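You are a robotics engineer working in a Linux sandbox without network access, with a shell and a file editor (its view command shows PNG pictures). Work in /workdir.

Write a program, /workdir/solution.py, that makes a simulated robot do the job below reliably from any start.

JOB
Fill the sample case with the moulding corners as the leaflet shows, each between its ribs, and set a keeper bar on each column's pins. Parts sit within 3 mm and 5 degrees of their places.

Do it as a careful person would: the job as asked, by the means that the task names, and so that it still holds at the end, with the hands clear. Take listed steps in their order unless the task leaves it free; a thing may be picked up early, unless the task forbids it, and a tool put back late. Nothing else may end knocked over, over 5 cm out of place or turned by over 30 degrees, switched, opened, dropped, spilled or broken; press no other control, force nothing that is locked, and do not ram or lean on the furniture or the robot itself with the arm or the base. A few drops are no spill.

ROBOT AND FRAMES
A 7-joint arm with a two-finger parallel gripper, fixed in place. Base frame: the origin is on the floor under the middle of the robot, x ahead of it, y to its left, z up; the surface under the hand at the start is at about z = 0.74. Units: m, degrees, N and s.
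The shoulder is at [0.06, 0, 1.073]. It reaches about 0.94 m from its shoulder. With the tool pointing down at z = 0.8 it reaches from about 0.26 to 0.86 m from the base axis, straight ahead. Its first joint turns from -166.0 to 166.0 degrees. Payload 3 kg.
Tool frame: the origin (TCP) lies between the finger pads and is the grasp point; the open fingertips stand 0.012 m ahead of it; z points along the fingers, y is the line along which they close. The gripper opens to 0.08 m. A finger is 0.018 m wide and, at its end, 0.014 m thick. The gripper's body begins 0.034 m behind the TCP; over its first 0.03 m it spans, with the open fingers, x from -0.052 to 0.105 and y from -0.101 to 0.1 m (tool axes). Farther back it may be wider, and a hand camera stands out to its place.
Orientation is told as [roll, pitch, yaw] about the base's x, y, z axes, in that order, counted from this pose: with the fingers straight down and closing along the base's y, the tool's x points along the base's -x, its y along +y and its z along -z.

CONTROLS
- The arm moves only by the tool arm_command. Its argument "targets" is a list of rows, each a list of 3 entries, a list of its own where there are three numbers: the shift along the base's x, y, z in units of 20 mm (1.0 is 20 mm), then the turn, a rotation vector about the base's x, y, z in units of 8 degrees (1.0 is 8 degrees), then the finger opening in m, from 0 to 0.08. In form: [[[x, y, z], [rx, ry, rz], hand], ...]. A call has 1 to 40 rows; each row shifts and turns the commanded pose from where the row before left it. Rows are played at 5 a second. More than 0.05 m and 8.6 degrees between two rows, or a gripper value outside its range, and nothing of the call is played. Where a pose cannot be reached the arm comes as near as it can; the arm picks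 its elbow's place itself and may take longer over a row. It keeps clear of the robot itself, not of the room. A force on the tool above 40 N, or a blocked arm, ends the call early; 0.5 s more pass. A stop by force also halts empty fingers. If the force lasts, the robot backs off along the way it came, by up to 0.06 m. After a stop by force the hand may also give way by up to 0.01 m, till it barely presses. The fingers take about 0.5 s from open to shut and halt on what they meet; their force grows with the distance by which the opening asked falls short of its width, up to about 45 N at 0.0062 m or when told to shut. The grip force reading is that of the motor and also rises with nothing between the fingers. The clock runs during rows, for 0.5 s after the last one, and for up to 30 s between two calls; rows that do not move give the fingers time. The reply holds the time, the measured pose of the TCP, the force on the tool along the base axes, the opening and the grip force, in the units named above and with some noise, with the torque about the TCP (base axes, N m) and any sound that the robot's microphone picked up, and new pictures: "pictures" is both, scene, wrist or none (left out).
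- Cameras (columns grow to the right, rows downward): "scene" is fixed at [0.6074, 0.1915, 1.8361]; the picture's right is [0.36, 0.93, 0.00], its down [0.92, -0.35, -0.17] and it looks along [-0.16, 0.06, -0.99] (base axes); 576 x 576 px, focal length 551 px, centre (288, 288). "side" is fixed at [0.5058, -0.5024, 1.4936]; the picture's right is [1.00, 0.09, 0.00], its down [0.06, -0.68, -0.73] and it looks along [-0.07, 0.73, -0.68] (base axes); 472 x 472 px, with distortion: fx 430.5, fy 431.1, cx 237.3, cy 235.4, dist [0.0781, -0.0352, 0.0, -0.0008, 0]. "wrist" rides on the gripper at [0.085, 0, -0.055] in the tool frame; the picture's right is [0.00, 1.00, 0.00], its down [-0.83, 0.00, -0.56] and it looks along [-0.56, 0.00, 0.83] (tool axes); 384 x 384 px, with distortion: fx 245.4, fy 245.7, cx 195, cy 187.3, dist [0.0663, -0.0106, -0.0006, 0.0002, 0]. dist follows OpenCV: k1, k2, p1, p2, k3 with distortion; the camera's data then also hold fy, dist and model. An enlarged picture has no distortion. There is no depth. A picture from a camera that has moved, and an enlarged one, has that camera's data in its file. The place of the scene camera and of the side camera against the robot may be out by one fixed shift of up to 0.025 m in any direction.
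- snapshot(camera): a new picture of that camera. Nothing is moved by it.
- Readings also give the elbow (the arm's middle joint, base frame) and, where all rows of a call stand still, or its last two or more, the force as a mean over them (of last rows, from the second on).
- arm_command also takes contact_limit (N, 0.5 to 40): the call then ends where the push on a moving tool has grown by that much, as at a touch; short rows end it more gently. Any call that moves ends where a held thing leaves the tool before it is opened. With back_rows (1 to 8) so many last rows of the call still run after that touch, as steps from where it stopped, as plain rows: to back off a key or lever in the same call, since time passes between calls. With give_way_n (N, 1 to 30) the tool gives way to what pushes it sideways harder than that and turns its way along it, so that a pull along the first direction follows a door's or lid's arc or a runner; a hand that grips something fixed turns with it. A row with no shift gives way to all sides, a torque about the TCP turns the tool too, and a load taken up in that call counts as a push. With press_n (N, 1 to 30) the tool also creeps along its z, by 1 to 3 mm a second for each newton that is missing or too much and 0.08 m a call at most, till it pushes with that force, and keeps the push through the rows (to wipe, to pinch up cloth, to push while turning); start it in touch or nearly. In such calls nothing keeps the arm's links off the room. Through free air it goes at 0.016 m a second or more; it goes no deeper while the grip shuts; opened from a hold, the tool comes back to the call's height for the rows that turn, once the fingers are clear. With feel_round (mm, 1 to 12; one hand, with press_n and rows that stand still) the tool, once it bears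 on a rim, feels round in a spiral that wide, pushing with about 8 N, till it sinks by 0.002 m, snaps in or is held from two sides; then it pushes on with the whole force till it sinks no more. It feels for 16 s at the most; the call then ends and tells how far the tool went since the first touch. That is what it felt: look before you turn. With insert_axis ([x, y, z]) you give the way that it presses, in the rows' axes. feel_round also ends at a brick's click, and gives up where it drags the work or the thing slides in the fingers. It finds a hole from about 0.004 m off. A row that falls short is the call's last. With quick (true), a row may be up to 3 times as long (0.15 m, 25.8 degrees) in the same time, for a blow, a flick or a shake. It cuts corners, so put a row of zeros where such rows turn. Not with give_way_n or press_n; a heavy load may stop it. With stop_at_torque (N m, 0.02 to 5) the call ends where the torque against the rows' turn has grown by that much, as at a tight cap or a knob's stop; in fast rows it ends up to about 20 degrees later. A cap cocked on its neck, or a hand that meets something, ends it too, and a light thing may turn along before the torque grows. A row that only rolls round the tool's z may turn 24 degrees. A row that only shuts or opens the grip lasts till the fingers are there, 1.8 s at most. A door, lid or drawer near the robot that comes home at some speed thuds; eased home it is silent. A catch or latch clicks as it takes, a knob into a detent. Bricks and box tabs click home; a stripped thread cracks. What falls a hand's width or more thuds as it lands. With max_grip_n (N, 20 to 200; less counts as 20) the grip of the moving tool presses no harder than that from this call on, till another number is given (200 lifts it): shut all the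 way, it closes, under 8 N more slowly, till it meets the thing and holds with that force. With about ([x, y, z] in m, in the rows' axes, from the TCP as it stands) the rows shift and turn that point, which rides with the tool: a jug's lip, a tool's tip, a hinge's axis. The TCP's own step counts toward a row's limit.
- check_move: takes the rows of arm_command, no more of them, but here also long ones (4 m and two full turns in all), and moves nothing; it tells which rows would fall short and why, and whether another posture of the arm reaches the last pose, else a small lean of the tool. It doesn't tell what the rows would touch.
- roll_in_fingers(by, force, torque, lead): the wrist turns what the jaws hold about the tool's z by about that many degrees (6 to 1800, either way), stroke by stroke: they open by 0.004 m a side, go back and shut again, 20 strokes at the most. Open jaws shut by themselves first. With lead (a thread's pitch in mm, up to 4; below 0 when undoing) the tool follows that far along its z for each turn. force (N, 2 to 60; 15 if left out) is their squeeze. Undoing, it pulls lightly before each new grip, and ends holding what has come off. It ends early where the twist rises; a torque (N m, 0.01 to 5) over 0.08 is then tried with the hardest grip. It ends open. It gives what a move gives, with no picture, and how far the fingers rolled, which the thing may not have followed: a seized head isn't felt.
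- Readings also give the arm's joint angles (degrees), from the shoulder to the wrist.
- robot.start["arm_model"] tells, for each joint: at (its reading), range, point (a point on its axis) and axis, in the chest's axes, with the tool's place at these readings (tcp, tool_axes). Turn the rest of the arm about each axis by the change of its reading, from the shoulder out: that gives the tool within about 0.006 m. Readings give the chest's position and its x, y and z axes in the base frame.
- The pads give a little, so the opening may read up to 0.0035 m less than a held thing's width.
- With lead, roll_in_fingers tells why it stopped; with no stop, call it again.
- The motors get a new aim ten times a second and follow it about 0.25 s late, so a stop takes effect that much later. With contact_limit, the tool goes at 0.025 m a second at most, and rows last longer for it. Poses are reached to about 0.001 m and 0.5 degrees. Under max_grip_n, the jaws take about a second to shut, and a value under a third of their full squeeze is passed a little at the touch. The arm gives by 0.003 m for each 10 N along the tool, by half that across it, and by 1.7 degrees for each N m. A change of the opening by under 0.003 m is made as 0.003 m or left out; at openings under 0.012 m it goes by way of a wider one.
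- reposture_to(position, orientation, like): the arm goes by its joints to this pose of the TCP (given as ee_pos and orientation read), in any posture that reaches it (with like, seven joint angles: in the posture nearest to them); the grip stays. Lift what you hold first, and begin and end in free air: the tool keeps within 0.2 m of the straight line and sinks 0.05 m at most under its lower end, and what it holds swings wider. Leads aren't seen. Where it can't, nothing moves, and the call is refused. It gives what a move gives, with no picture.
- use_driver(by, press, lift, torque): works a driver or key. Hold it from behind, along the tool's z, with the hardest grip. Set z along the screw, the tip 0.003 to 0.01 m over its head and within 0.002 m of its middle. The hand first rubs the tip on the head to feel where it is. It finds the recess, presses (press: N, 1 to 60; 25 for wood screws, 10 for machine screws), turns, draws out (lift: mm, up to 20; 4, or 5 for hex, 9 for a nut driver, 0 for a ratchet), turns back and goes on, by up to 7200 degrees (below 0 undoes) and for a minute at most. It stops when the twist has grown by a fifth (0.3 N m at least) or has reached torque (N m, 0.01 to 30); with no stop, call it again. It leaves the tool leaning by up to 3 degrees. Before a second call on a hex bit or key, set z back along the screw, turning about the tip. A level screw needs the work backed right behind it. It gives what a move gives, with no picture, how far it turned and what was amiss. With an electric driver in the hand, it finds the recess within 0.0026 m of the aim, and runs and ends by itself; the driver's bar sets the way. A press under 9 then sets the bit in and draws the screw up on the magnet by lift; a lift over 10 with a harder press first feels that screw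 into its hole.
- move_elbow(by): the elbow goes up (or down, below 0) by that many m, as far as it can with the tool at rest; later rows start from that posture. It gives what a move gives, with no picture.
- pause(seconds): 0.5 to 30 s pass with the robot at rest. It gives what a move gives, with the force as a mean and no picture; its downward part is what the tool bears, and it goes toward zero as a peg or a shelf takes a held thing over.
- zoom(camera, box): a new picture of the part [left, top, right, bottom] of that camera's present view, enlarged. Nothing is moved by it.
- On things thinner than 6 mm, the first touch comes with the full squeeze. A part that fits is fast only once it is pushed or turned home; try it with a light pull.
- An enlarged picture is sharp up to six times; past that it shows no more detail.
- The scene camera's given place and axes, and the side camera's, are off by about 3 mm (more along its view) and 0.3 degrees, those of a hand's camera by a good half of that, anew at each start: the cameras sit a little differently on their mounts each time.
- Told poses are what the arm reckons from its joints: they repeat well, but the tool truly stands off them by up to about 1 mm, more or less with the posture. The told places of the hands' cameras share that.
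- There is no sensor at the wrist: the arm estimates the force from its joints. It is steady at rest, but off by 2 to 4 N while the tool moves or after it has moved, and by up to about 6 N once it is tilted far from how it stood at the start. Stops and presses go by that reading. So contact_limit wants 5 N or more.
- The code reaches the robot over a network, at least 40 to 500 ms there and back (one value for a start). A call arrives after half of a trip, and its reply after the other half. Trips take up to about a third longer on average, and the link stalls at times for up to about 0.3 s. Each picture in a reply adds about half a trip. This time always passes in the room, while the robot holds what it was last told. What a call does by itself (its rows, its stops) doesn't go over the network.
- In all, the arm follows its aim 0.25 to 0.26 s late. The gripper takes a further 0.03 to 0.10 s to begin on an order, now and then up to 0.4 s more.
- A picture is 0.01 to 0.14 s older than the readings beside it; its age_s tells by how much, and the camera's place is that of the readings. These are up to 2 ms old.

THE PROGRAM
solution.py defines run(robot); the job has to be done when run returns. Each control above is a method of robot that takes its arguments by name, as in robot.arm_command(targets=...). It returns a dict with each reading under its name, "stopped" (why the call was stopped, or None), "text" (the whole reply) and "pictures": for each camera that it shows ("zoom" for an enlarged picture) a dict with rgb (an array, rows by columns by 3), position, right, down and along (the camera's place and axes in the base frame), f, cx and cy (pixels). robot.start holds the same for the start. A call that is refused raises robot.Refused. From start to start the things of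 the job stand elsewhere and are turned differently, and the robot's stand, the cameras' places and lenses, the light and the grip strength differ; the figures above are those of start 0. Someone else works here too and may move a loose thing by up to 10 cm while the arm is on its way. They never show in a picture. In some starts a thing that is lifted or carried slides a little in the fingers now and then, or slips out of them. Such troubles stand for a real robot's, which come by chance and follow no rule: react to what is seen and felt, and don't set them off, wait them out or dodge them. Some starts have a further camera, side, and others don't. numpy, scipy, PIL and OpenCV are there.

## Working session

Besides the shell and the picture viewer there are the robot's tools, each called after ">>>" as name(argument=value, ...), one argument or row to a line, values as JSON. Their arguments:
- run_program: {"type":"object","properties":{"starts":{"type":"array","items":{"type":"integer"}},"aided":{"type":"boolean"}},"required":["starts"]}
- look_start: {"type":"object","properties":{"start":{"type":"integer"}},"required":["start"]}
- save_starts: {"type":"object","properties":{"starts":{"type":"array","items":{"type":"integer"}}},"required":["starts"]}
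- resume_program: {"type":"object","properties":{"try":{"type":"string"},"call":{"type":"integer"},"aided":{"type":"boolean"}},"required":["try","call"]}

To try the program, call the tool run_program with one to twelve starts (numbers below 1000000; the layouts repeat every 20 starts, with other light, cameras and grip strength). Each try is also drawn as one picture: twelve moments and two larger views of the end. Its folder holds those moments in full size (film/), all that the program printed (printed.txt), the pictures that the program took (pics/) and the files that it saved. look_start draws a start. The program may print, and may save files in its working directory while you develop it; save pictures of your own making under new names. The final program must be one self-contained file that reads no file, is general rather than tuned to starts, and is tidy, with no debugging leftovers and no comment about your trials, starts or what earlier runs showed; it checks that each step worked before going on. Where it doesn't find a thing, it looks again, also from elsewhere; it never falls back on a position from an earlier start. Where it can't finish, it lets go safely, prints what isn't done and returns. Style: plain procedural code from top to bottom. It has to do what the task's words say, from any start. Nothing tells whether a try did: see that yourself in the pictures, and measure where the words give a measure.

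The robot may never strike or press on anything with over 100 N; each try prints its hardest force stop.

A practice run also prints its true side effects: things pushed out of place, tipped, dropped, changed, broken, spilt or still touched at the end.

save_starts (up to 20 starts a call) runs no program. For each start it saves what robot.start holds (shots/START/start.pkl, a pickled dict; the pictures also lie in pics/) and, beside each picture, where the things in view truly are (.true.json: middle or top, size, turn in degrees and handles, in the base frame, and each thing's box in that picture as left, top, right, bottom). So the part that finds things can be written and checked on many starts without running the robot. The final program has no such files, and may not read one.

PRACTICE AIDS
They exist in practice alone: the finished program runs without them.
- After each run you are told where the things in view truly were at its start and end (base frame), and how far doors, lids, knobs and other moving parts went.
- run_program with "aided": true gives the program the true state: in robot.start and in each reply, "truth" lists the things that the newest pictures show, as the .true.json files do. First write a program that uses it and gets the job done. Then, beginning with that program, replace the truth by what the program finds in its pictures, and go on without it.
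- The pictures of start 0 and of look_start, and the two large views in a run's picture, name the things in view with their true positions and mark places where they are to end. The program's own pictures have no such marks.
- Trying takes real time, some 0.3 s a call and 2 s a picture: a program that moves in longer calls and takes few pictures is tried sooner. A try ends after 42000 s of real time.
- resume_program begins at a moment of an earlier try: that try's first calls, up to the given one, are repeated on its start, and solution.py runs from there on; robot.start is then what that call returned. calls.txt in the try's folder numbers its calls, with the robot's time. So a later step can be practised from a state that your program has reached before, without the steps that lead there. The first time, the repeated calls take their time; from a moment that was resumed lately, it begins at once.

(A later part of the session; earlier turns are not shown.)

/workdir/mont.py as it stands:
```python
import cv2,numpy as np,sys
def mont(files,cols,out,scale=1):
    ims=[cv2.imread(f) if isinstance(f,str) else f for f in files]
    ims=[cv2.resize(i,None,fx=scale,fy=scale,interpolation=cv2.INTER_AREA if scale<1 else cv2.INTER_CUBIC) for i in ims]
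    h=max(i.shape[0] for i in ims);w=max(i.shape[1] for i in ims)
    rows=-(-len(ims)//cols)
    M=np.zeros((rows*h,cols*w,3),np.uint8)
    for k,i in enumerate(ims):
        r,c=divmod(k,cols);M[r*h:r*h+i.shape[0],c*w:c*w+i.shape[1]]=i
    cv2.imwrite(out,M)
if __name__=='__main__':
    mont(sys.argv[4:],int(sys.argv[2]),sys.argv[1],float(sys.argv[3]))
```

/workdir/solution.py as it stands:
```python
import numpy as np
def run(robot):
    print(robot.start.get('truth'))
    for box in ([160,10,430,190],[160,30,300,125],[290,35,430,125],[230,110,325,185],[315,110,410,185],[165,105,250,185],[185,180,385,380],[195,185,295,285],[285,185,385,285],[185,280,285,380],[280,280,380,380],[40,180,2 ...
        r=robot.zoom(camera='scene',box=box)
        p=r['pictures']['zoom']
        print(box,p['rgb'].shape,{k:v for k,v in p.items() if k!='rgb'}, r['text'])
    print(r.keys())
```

View /workdir/v/a.png

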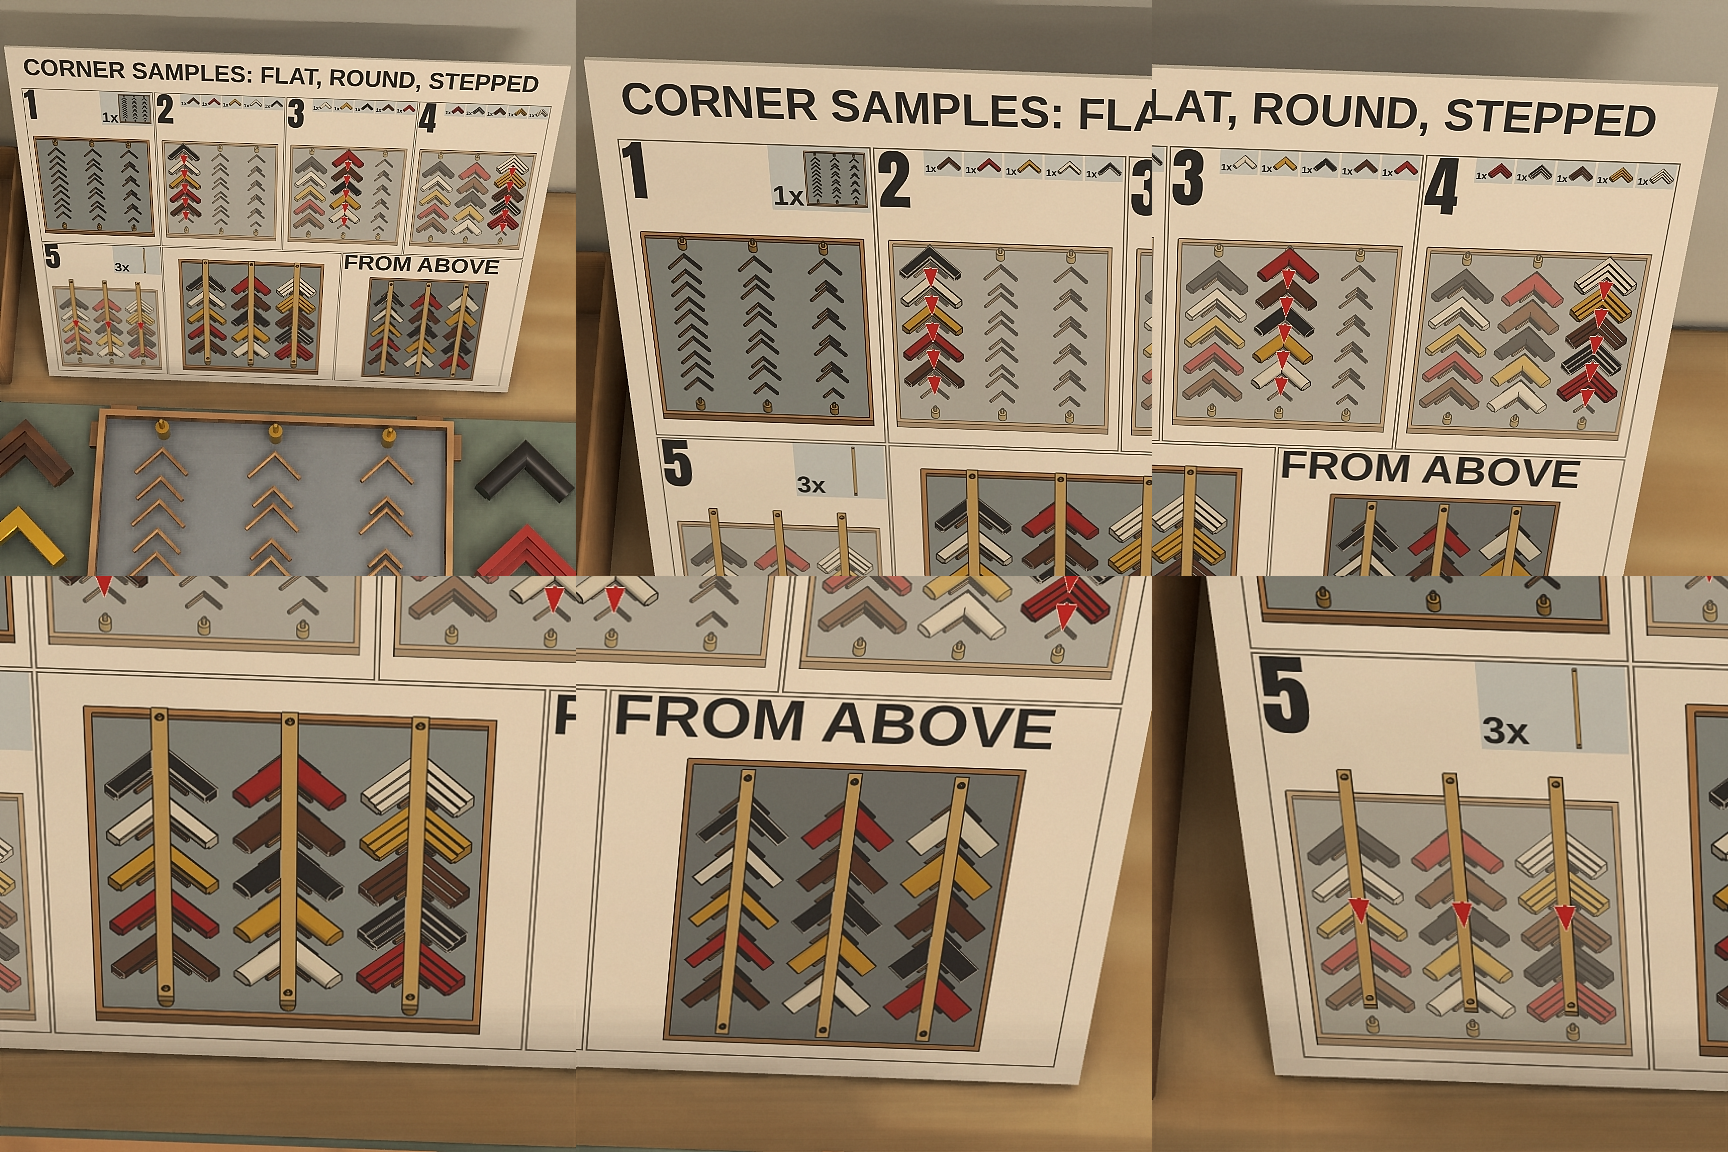

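View /workdir/v/b.png

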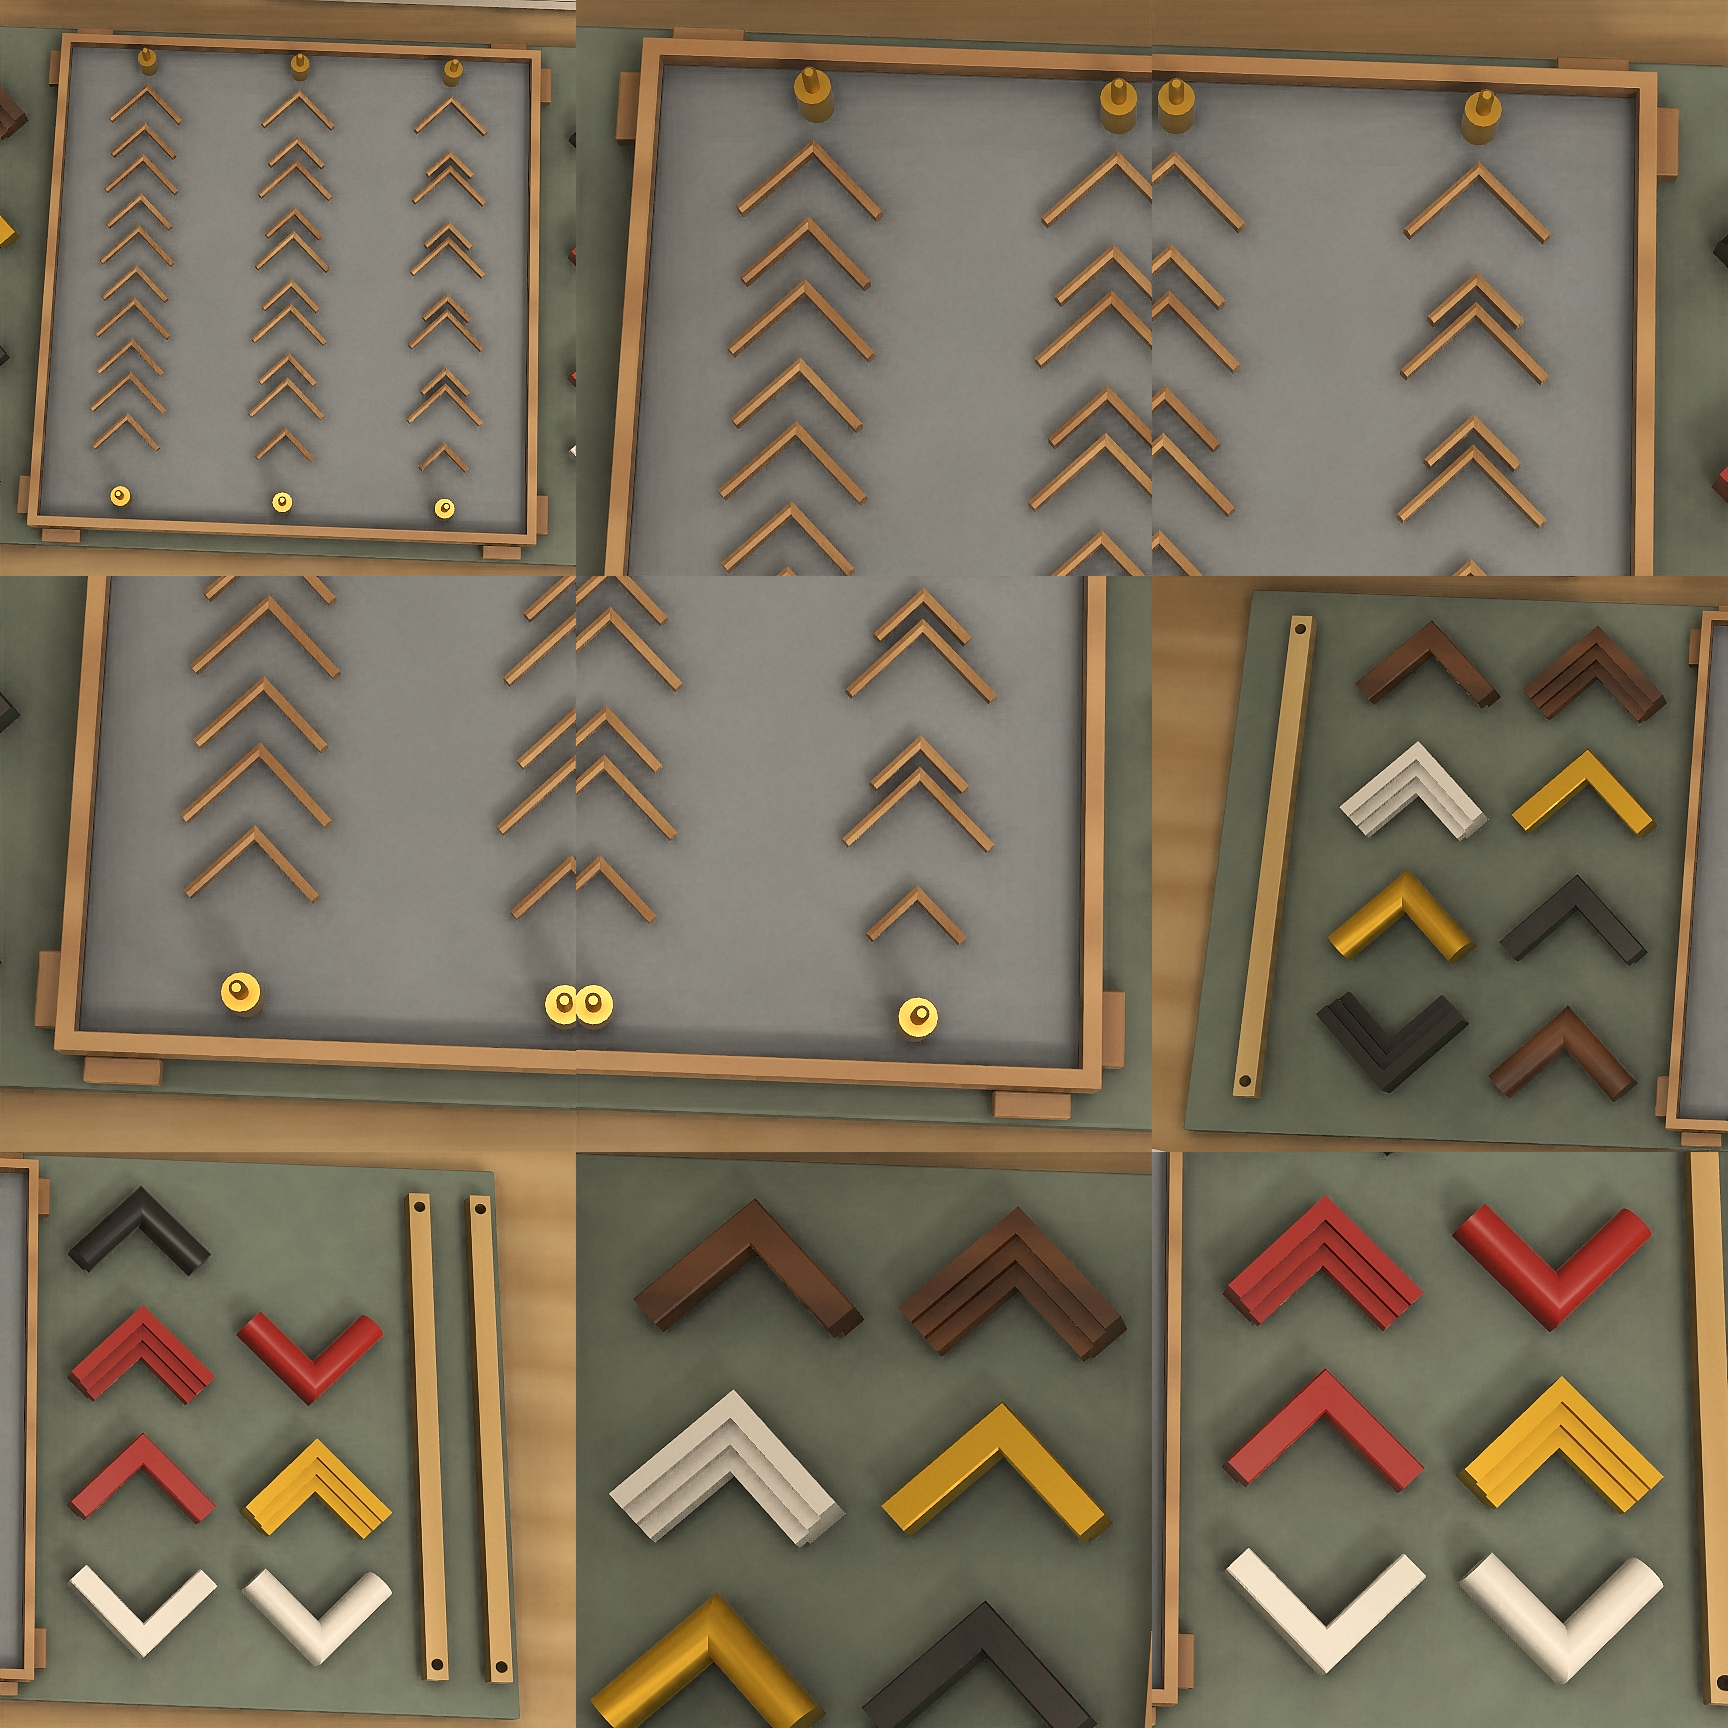

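View /workdir/runs/003_start18/pics/000_scene.png

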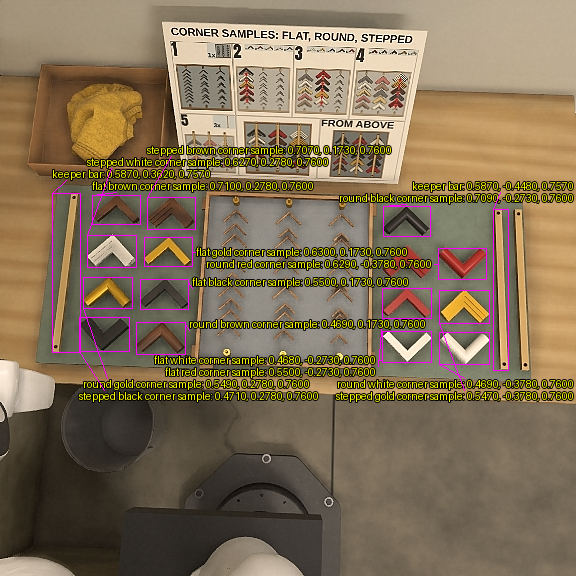

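```bash
cd /workdir; cat > base.py <<'E'
import numpy as np, pickle
from scipy.spatial.transform import Rotation as Rot
DOWN=np.diag([-1.,1.,-1.])
class S: pass
def rot(r): return Rot.from_euler('xyz',r['orientation'],degrees=True)
def go(robot,p,rpy,step=0.03,turn=8,**kw):
    R=Rot.from_euler('xyz',rpy,degrees=True)
    d=np.array(p)-S.p; w=np.degrees((R*S.R.inv()).as_rotvec())
    n=int(max(1,np.ceil(np.linalg.norm(d)/step),np.ceil(np.linalg.norm(w)/turn)))
    S.g=kw.pop('g',S.g)
    rows=[[list(d/n/0.02),list(w/n/8),S.g]]*n+[[[0,0,0],[0,0,0],S.g]]*kw.pop('rest',0)
    r=robot.arm_command(targets=rows,**kw)
    S.p=np.array(p,float);S.R=R
    print('go',np.round(p,4),rpy,'->',r['ee_pos'],r['orientation'],r['force'],r['gripper_width'],r['grip_force'],r['joint angles'],r['stopped'],r['time'])
    S.r=r
    return r
def init(robot):
    S.p=np.array(robot.start['ee_pos']);S.R=rot(robot.start);S.g=0.08;S.log=[];S.r=robot.start
def keep(tag,r):
    for k,p in r['pictures'].items():
        S.log.append(dict(tag=tag,cam=k,pic=p,ee=S.r['ee_pos'],ori=S.r['orientation'],q=S.r['joint angles'],w=S.r['gripper_width'],truth=r.get('truth')))
def done():
    pickle.dump(S.log,open('log.pkl','wb'))
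E
cat base.py > solution.py; cat >> solution.py <<'E'
def run(robot):
    init(robot)
    r=go(robot,[0.587,-0.05,0.95],[0,0,0],pictures='wrist');keep('a',r)
    print(r['text']); print(r['truth'])
    for i in range(3):
        r=robot.pause(seconds=0.5); print(r['ee_pos'],r['orientation'],r['force'])
    r=go(robot,[0.587,-0.05,0.95],[0,25,0],pictures='wrist',rest=2);keep('b',r)
    r=go(robot,[0.66,-0.05,0.83],[0,0,0],pictures='wrist',rest=2);keep('c',r)
    keep('cz',robot.zoom(camera='wrist',box=[150,60,240,150]))
    keep('cz',robot.zoom(camera='wrist',box=[130,130,260,260]))
    keep('s',robot.snapshot(camera='side'))
    r=go(robot,[0.45,-0.05,0.82],[0,0,0],pictures='wrist',rest=2);keep('d',r)
    keep('dz',robot.zoom(camera='wrist',box=[150,90,240,180]))
    r=go(robot,[0.5,-0.05,0.82],[0,0,45],pictures='wrist',rest=2,g=0.03);keep('e',r)
    keep('ez',robot.zoom(camera='wrist',box=[100,90,290,280]))
    r=go(robot,[0.6,-0.05,0.82],[0,0,-45],pictures='wrist',rest=2,g=0.0);keep('f',r)
    r=go(robot,[0.587,-0.05,0.88],[0,0,90],pictures='wrist',rest=2,g=0.08);keep('g',r)
    r=go(robot,[0.587,-0.05,0.88],[0,0,0],pictures='wrist',rest=2,g=0.08);keep('g',r)
    r=go(robot,[0.587,-0.05,0.88],[0,0,-90],pictures='wrist',rest=2);keep('h',r)
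    print(r['truth'])
    r=go(robot,[0.62,-0.30,0.82],[0,0,45],pictures='wrist',rest=2);keep('i',r)
    print(r['truth'])
    keep('iz',robot.zoom(camera='wrist',box=[100,90,290,280]))
    r=go(robot,[0.54,-0.40,0.80],[0,0,45],pictures='wrist',rest=2);keep('j',r)
    keep('jz',robot.zoom(camera='wrist',box=[100,70,290,260]))
    keep('s',robot.snapshot(camera='side'))
    r=go(robot,[0.54,0.30,0.86],[0,0,-45],rest=2)
    r=go(robot,[0.54,0.30,0.80],[0,0,-45],pictures='both',rest=2);keep('k',r)
    keep('kz',robot.zoom(camera='wrist',box=[100,70,290,260]))
    keep('s',robot.snapshot(camera='side'))
    print(robot.check_move(targets=[[[15,0,0],[0,0,0],0.08]]))
    print(robot.check_move(targets=[[[1,0,0],[0,0,0],0.08]]))
    print(robot.check_move(targets=[[[1,0,0],[0,0,-10],0.08]]))
    done()
E
```

```text
(no output)
```

>>> run_program(
  starts=[18],
  aided=true,
)

```text
start 18: the program ran to its end; ended at 57 s after 29 calls; force stops 0; side effects: none; picture: runs/004_start18/film.png
truly, at the start (base frame, m): flat black corner sample middle [0.55, 0.173, 0.76], turned -90.0 degrees; flat white corner sample middle [0.468, -0.273, 0.76], turned 90.0 degrees; flat gold corner sample middle [0.63, 0.173, 0.76], turned -90.0 degrees; flat red corner sample middle [0.55, -0.273, 0.76], turned -90.0 degrees; flat brown corner sample middle [0.71, 0.278, 0.76], turned -90.0 degrees; keeper bar middle [0.587, 0.362, 0.757], turned -90.0 degrees; round red corner sample middle [0.629, -0.378, 0.76], turned 90.0 degrees; round brown corner sample middle [0.469, 0.173, 0.76], turned -90.0 degrees; round black corner sample middle [0.709, -0.273, 0.76], turned -90.0 degrees; round gold corner sample middle [0.549, 0.278, 0.76], turned -90.0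 degrees; round white corner sample middle [0.469, -0.378, 0.76], turned 90.0 degrees; keeper bar middle [0.587, -0.448, 0.757], turned -90.0 degrees; stepped white corner sample middle [0.627, 0.278, 0.76], turned -90.0 degrees; stepped gold corner sample middle [0.547, -0.378, 0.76], turned -90.0 degrees; stepped brown corner sample middle [0.707, 0.173, 0.76], turned -90.0 degrees; stepped black corner sample middle [0.471, 0.278, 0.76], turned 90.0 degrees
truly, at the end (base frame, m): flat black corner sample middle [0.55, 0.173, 0.76], turned -90.0 degrees; flat white corner sample middle [0.468, -0.273, 0.76], turned 90.0 degrees; flat gold corner sample middle [0.63, 0.173, 0.76], turned -90.0 degrees; flat red corner sample middle [0.55, -0.273, 0.76], turned -90.0 degrees; flat brown corner sample middle [0.71, 0.278, 0.76], turned -90.0 degrees; keeper bar middle [0.587, 0.362, 0.757], turned -90.0 degrees; round red corner sample middle [0.629, -0.378, 0.76], turned 90.0 degrees; round brown corner sample middle [0.469, 0.173, 0.76], turned -90.0 degrees; round black corner sample middle [0.709, -0.273, 0.76], turned -90.0 degrees; round gold corner sample middle [0.549, 0.278, 0.76], turned -90.0 degrees; round white corner sample middle [0.469, -0.378, 0.76], turned 90.0 degrees; keeper bar middle [0.587, -0.448, 0.757], turned -90.0 degrees; stepped white corner sample middle [0.627, 0.278, 0.76], turned -90.0 degrees; stepped gold corner sample middle [0.547, -0.378, 0.76], turned -90.0 degrees; stepped brown corner sample middle [0.707, 0.173, 0.76], turned -90.0 degrees; stepped black corner sample middle [0.471, 0.278, 0.76], turned 90.0 degrees
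th': [{'name': 'flat black corner sample', 'centre': [0.55, 0.173, 0.76], 'size': [0.088, 0.054, 0.016], 'yaw': -90.0, 'tilt': 0, 'foot_top_z': [0.752, 0.768]}, {'name': 'flat white corner sample', 'centre': [0.468, -0.273, 0.76], 'size': [0.088, 0.054, 0.016], 'yaw': 90.0, 'tilt': 0, 'foot_top_z': [0.752, 0.768]}, {'name': 'flat gold corner sample', 'centre': [0.63, 0.173, 0.76], 'size': [0.088, 0.054, 0.016], 'yaw': -90.0, 'tilt': 0, 'foot_top_z': [0.752, 0.768]}, {'name': 'flat red corner sample', 'centre': [0.55, -0.273, 0.76], 'size': [0.088, 0.054, 0.016], 'yaw': -90.0, 'tilt': 0, 'foot_top_z': [0.752, 0.768]}, {'name': 'flat brown corner sample', 'centre': [0.71, 0.278, 0.76], 'size': [0.088, 0.054, 0.016], 'yaw': -90.0, 'tilt': 0, 'foot_top_z': [0.752, 0.768]}, {'name': 'keeper bar', 'centre': [0.587, 0.362, 0.757], 'size': [0.013, 0.304, 0.01], 'yaw': -90.0, 'tilt': 0, 'foot_top_z': [0.752, 0.762]}, {'name': 'round red corner sample', 'centre': [0.629, -0.378, 0.76], 'size': [0.088, 0.057, 0.017], 'yaw': 90.0, 'tilt': 0, 'foot_top_z': [0.752, 0.769]}, {'name': 'round brown corner sample', 'centre': [0.469, 0.173, 0.76], 'size': [0.088, 0.057, 0.017], 'yaw': -90.0, 'tilt': 0, 'foot_top_z': [0.752, 0.769]}, {'name': 'round black corner sample', 'centre': [0.709, -0.273, 0.76], 'size': [0.088, 0.057, 0.017], 'yaw': -90.0, 'tilt': 0, 'foot_top_z': [0.752, 0.769]}, {'name': 'round gold corner sample', 'centre': [0.549, 0.278, 0.76], 'size': [0.088, 0.057, 0.017], 'yaw': -90.0, 'tilt': 0, 'foot_top_z': [0.752, 0.769]}, {'name': 'round white corner sample', 'centre': [0.469, -0.378, 0.76], 'size': [0.088, 0.057, 0.017], 'yaw': 90.0, 'tilt': 0, 'foot_top_z': [0.752, 0.769]}, {'name': 'keeper bar', 'centre': [0.587, -0.448, 0.757], 'size': [0.013, 0.304, 0.01], 'yaw': -90.0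, 'tilt': 0, 'foot_top_z': [0.752, 0.762]}, {'name': 'stepped white corner sample', 'centre': [0.627, 0.278, 0.76], 'size': [0.088, 0.059, 0.017], 'yaw': -90.0, 'tilt': 0, 'foot_top_z': [0.752, 0.769]}, {'name': 'stepped gold corner sample', 'centre': [0.547, -0.378, 0.76], 'size': [0.088, 0.059, 0.017], 'yaw': -90.0, 'tilt': 0, 'foot_top_z': [0.752, 0.769]}, {'name': 'stepped brown corner sample', 'centre': [0.707, 0.173, 0.76], 'size': [0.088, 0.059, 0.017], 'yaw': -90.0, 'tilt': 0, 'foot_top_z': [0.752, 0.769]}, {'name': 'stepped black corner sample', 'centre': [0.471, 0.278, 0.76], 'size': [0.088, 0.059, 0.017], 'yaw': 90.0, 'tilt': 0, 'foot_top_z': [0.752, 0.769]}], 'pictures': {}}
```

```bash
cd /workdir; cut -c1-420 runs/004_start18/printed.txt; ls runs/004_start18; cat > showlog.py <<'E'
import pickle,sys,cv2
from mont import mont
L=pickle.load(open(sys.argv[1],'rb'))
ims=[]
for i,l in enumerate(L):
    im=l['pic']['rgb'][:,:,::-1].copy()
    print(i,l['tag'],l['cam'],im.shape,l['pic']['f'])
    im=cv2.resize(im,(576,576),interpolation=cv2.INTER_CUBIC)
    cv2.putText(im,f"{i} {l['tag']}",(5,20),0,0.7,(0,255,255),2);ims.append(im)
for k in range(0,len(ims),9): mont(ims[k:k+9],3,f'v/m{k//9}.png')
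E
python showlog.py runs/004_start18/log.pkl
```

```text
go [ 0.587 -0.05   0.95 ] [0, 0, 0] -> [0.586, -0.0514, 0.9497] [0.1, 0.1, 0.2] [-1.4, 0.6, 0.2] 0.08 0.0 [27.7, 7.5, -33.4, 130.1, 6.1, 43.9, -10.1] None 3.9
time: 3.9
ee_pos: [0.586, -0.0514, 0.9497]
orientation: [0.1, 0.1, 0.2]
force: [-1.4, 0.6, 0.2]
moment: [0.01, -0.07, -0.09]
gripper_width: 0.08
grip_force: 0.0
joint angles: [27.7, 7.5, -33.4, 130.1, 6.1, 43.9, -10.1]
elbow: [0.1781, 0.0109, 1.3771]
joints allow a turn about the tool's z of: [160.0, -200.0]
chest position: [-0.0001, 0.0002, 1.0731]
chest axes: [[1.0, 0.0, 0.0001], [0.0, 1.0, 0.0], [-0.0001, 0.0, 1.0]]
[{'name': 'flat black corner sample', 'centre': [0.55, 0.173, 0.76], 'size': [0.088, 0.054, 0.016], 'yaw': -90.0, 'tilt': 0, 'foot_top_z': [0.752, 0.768]}, {'name': 'flat white corner sample', 'centre': [0.468, -0.273, 0.76], 'size': [0.088, 0.054, 0.016], 'yaw': 90.0, 'tilt': 0, 'foot_top_z': [0.752, 0.768]}, {'name': 'flat gold corner sample', 'centre': [0.63, 0.173, 0.76], 'size': [0.088, 0.054, 0.016], 'yaw': -90
[0.5858, -0.0509, 0.9495] [0.0, 0.0, 0.1] [-0.8, 1.0, -0.3]
[0.5858, -0.0509, 0.9495] [0.0, 0.0, 0.1] [-0.8, 1.0, -0.3]
[0.5858, -0.0509, 0.9495] [0.0, 0.0, 0.1] [-0.8, 1.0, -0.3]
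go [ 0.587 -0.05   0.95 ] [0, 25, 0] -> [0.5858, -0.0501, 0.9496] [0.3, 24.8, 0.3] [-1.7, -0.5, 1.1] 0.08 0.1 [26.8, 22.6, -34.7, 108.7, 9.5, 77.5, -12.9] None 10.2
go [ 0.66 -0.05  0.83] [0, 0, 0] -> [0.6589, -0.0509, 0.8296] [0.2, 0.2, 0.0] [-0.6, 1.3, 0.8] 0.08 0.1 [22.5, 33.5, -27.7, 114.8, 25.1, 37.7, -21.4] None 12.7
go [ 0.45 -0.05  0.82] [0, 0, 0] -> [0.4495, -0.0501, 0.8191] [0.2, 0.2, 0.0] [-0.6, 0.2, 0.8] 0.08 0.0 [29.2, 9.6, -32.4, 156.4, 18.9, 16.6, -21.0] None 17.4
go [ 0.5  -0.05  0.82] [0, 0, 45] -> [0.4995, -0.0507, 0.8186] [0.0, -0.3, 44.9] [-2.3, 1.3, 0.1] 0.0298 0.0 [20.2, 14.5, -23.6, 147.6, 17.9, 19.7, -64.6] None 20.6
go [ 0.6  -0.05  0.82] [0, 0, -45] -> [0.599, -0.0498, 0.819] [0.0, 0.1, -45.0] [-2.8, 0.7, 1.0] 0.0 31.4 [33.5, 30.3, -36.6, 126.9, 34.0, 32.8, 16.3] None 25.0
go [ 0.587 -0.05   0.88 ] [0, 0, 90] -> [0.5854, -0.0502, 0.8787] [-0.2, -0.1, 90.1] [-1.1, -0.5, 0.2] 0.08 0.1 [12.6, 14.9, -17.6, 132.0, 8.3, 33.9, -101.5] None 29.8
go [ 0.587 -0.05   0.88 ] [0, 0, 0] -> [0.5852, -0.0504, 0.8791] [0.3, 0.0, -0.2] [-1.4, -0.5, -0.1] 0.08 0.0 [26.9, 16.8, -31.6, 131.6, 15.8, 35.0, -16.5] None 33.6
go [ 0.587 -0.05   0.88 ] [0, 0, -90] -> [0.585, -0.0502, 0.8788] [-0.2, 0.2, -90.0] [-1.7, 0.0, 0.3] 0.08 0.0 [44.0, 21.9, -48.4, 130.7, 27.4, 37.8, 65.4] None 37.5
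[{'name': 'flat black corner sample', 'centre': [0.55, 0.173, 0.76], 'size': [0.088, 0.054, 0.016], 'yaw': -90.0, 'tilt': 0, 'foot_top_z': [0.752, 0.768]}, {'name': 'flat white corner sample', 'centre': [0.468, -0.273, 0.76], 'size': [0.088, 0.054, 0.016], 'yaw': 90.0, 'tilt': 0, 'foot_top_z': [0.752, 0.768]}, {'name': 'flat gold corner sample', 'centre': [0.63, 0.173, 0.76], 'size': [0.088, 0.054, 0.016], 'yaw': -90
go [ 0.62 -0.3   0.82] [0, 0, 45] -> [0.6172, -0.3007, 0.8191] [0.0, -0.3, 45.0] [-1.5, 1.0, -0.6] 0.08 0.0 [-11.6, 36.7, -17.5, 107.8, 17.4, 38.0, -84.6] None 42.3
[{'name': 'flat black corner sample', 'centre': [0.55, 0.173, 0.76], 'size': [0.088, 0.054, 0.016], 'yaw': -90.0, 'tilt': 0, 'foot_top_z': [0.752, 0.768]}, {'name': 'flat white corner sample', 'centre': [0.468, -0.273, 0.76], 'size': [0.088, 0.054, 0.016], 'yaw': 90.0, 'tilt': 0, 'foot_top_z': [0.752, 0.768]}, {'name': 'flat gold corner sample', 'centre': [0.63, 0.173, 0.76], 'size': [0.088, 0.054, 0.016], 'yaw': -90
go [ 0.54 -0.4   0.8 ] [0, 0, 45] -> [0.5376, -0.4, 0.7993] [0.0, -0.3, 45.0] [-2.1, -0.3, -0.5] 0.08 0.2 [-23.1, 37.7, -17.1, 109.6, 18.7, 35.3, -97.2] None 45.3
go [0.54 0.3  0.86] [0, 0, -45] -> [0.5378, 0.3011, 0.8587] [-0.1, 0.0, -45.0] [-1.2, -0.6, 0.1] 0.08 0.0 [59.7, 24.3, -27.1, 123.6, 18.5, 36.1, 64.5] None 52.7
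go [0.54 0.3  0.8 ] [0, 0, -45] -> [0.5376, 0.3002, 0.7988] [-0.1, 0.0, -45.0] [-1.2, 0.0, 0.7] 0.08 0.1 [57.2, 32.1, -23.5, 122.4, 24.8, 30.2, 60.2] None 54.5
{'stopped': None, 'text': 'would fall short: row 1 (row 1: the arm is stretched; short by 0.032 m and 0.0 degrees; no clear posture reaches the last pose from here)', 'would fall short': 'row 1 (row 1: the arm is stretched; short by 0.032 m and 0.0 degrees; no clear posture reaches the last pose from here)', 'truth': [{'name': 'flat black corner sample', 'centre': [0.55, 0.173, 0.76], 'size': [0.088, 0.054, 0.016], '
{'stopped': None, 'text': 'every row is in reach', 'every row is in reach': '', 'truth': [{'name': 'flat black corner sample', 'centre': [0.55, 0.173, 0.76], 'size': [0.088, 0.054, 0.016], 'yaw': -90.0, 'tilt': 0, 'foot_top_z': [0.752, 0.768]}, {'name': 'flat white corner sample', 'centre': [0.468, -0.273, 0.76], 'size': [0.088, 0.054, 0.016], 'yaw': 90.0, 'tilt': 0, 'foot_top_z': [0.752, 0.768]}, {'name': 'flat gold
{'stopped': None, 'text': 'every row is in reach', 'every row is in reach': '', 'truth': [{'name': 'flat black corner sample', 'centre': [0.55, 0.173, 0.76], 'size': [0.088, 0.054, 0.016], 'yaw': -90.0, 'tilt': 0, 'foot_top_z': [0.752, 0.768]}, {'name': 'flat white corner sample', 'centre': [0.468, -0.273, 0.76], 'size': [0.088, 0.054, 0.016], 'yaw': 90.0, 'tilt': 0, 'foot_top_z': [0.752, 0.768]}, {'name': 'flat gold
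calls.txt
film
film.png
log.pkl
pics
printed.txt
solution.py
0 a wrist (384, 384, 3) 245.4
1 b wrist (384, 384, 3) 245.4
2 c wrist (384, 384, 3) 245.4
3 cz zoom (384, 384, 3) 1051.1
4 cz zoom (384, 384, 3) 728.2
5 s side (472, 472, 3) 568.4
6 d wrist (384, 384, 3) 245.4
7 dz zoom (384, 384, 3) 1049.3
8 e wrist (384, 384, 3) 245.4
9 ez zoom (384, 384, 3) 500.7
10 f wrist (384, 384, 3) 245.4
11 g wrist (384, 384, 3) 245.4
12 g wrist (384, 384, 3) 245.4
13 h wrist (384, 384, 3) 245.4
14 i wrist (384, 384, 3) 245.4
15 iz zoom (384, 384, 3) 500.7
16 j wrist (384, 384, 3) 245.4
17 jz zoom (384, 384, 3) 501.0
18 s side (472, 472, 3) 568.4
19 k scene (576, 576, 3) 591.6
20 k wrist (384, 384, 3) 245.4
21 kz zoom (384, 384, 3) 501.0
22 s side (472, 472, 3) 568.4
```

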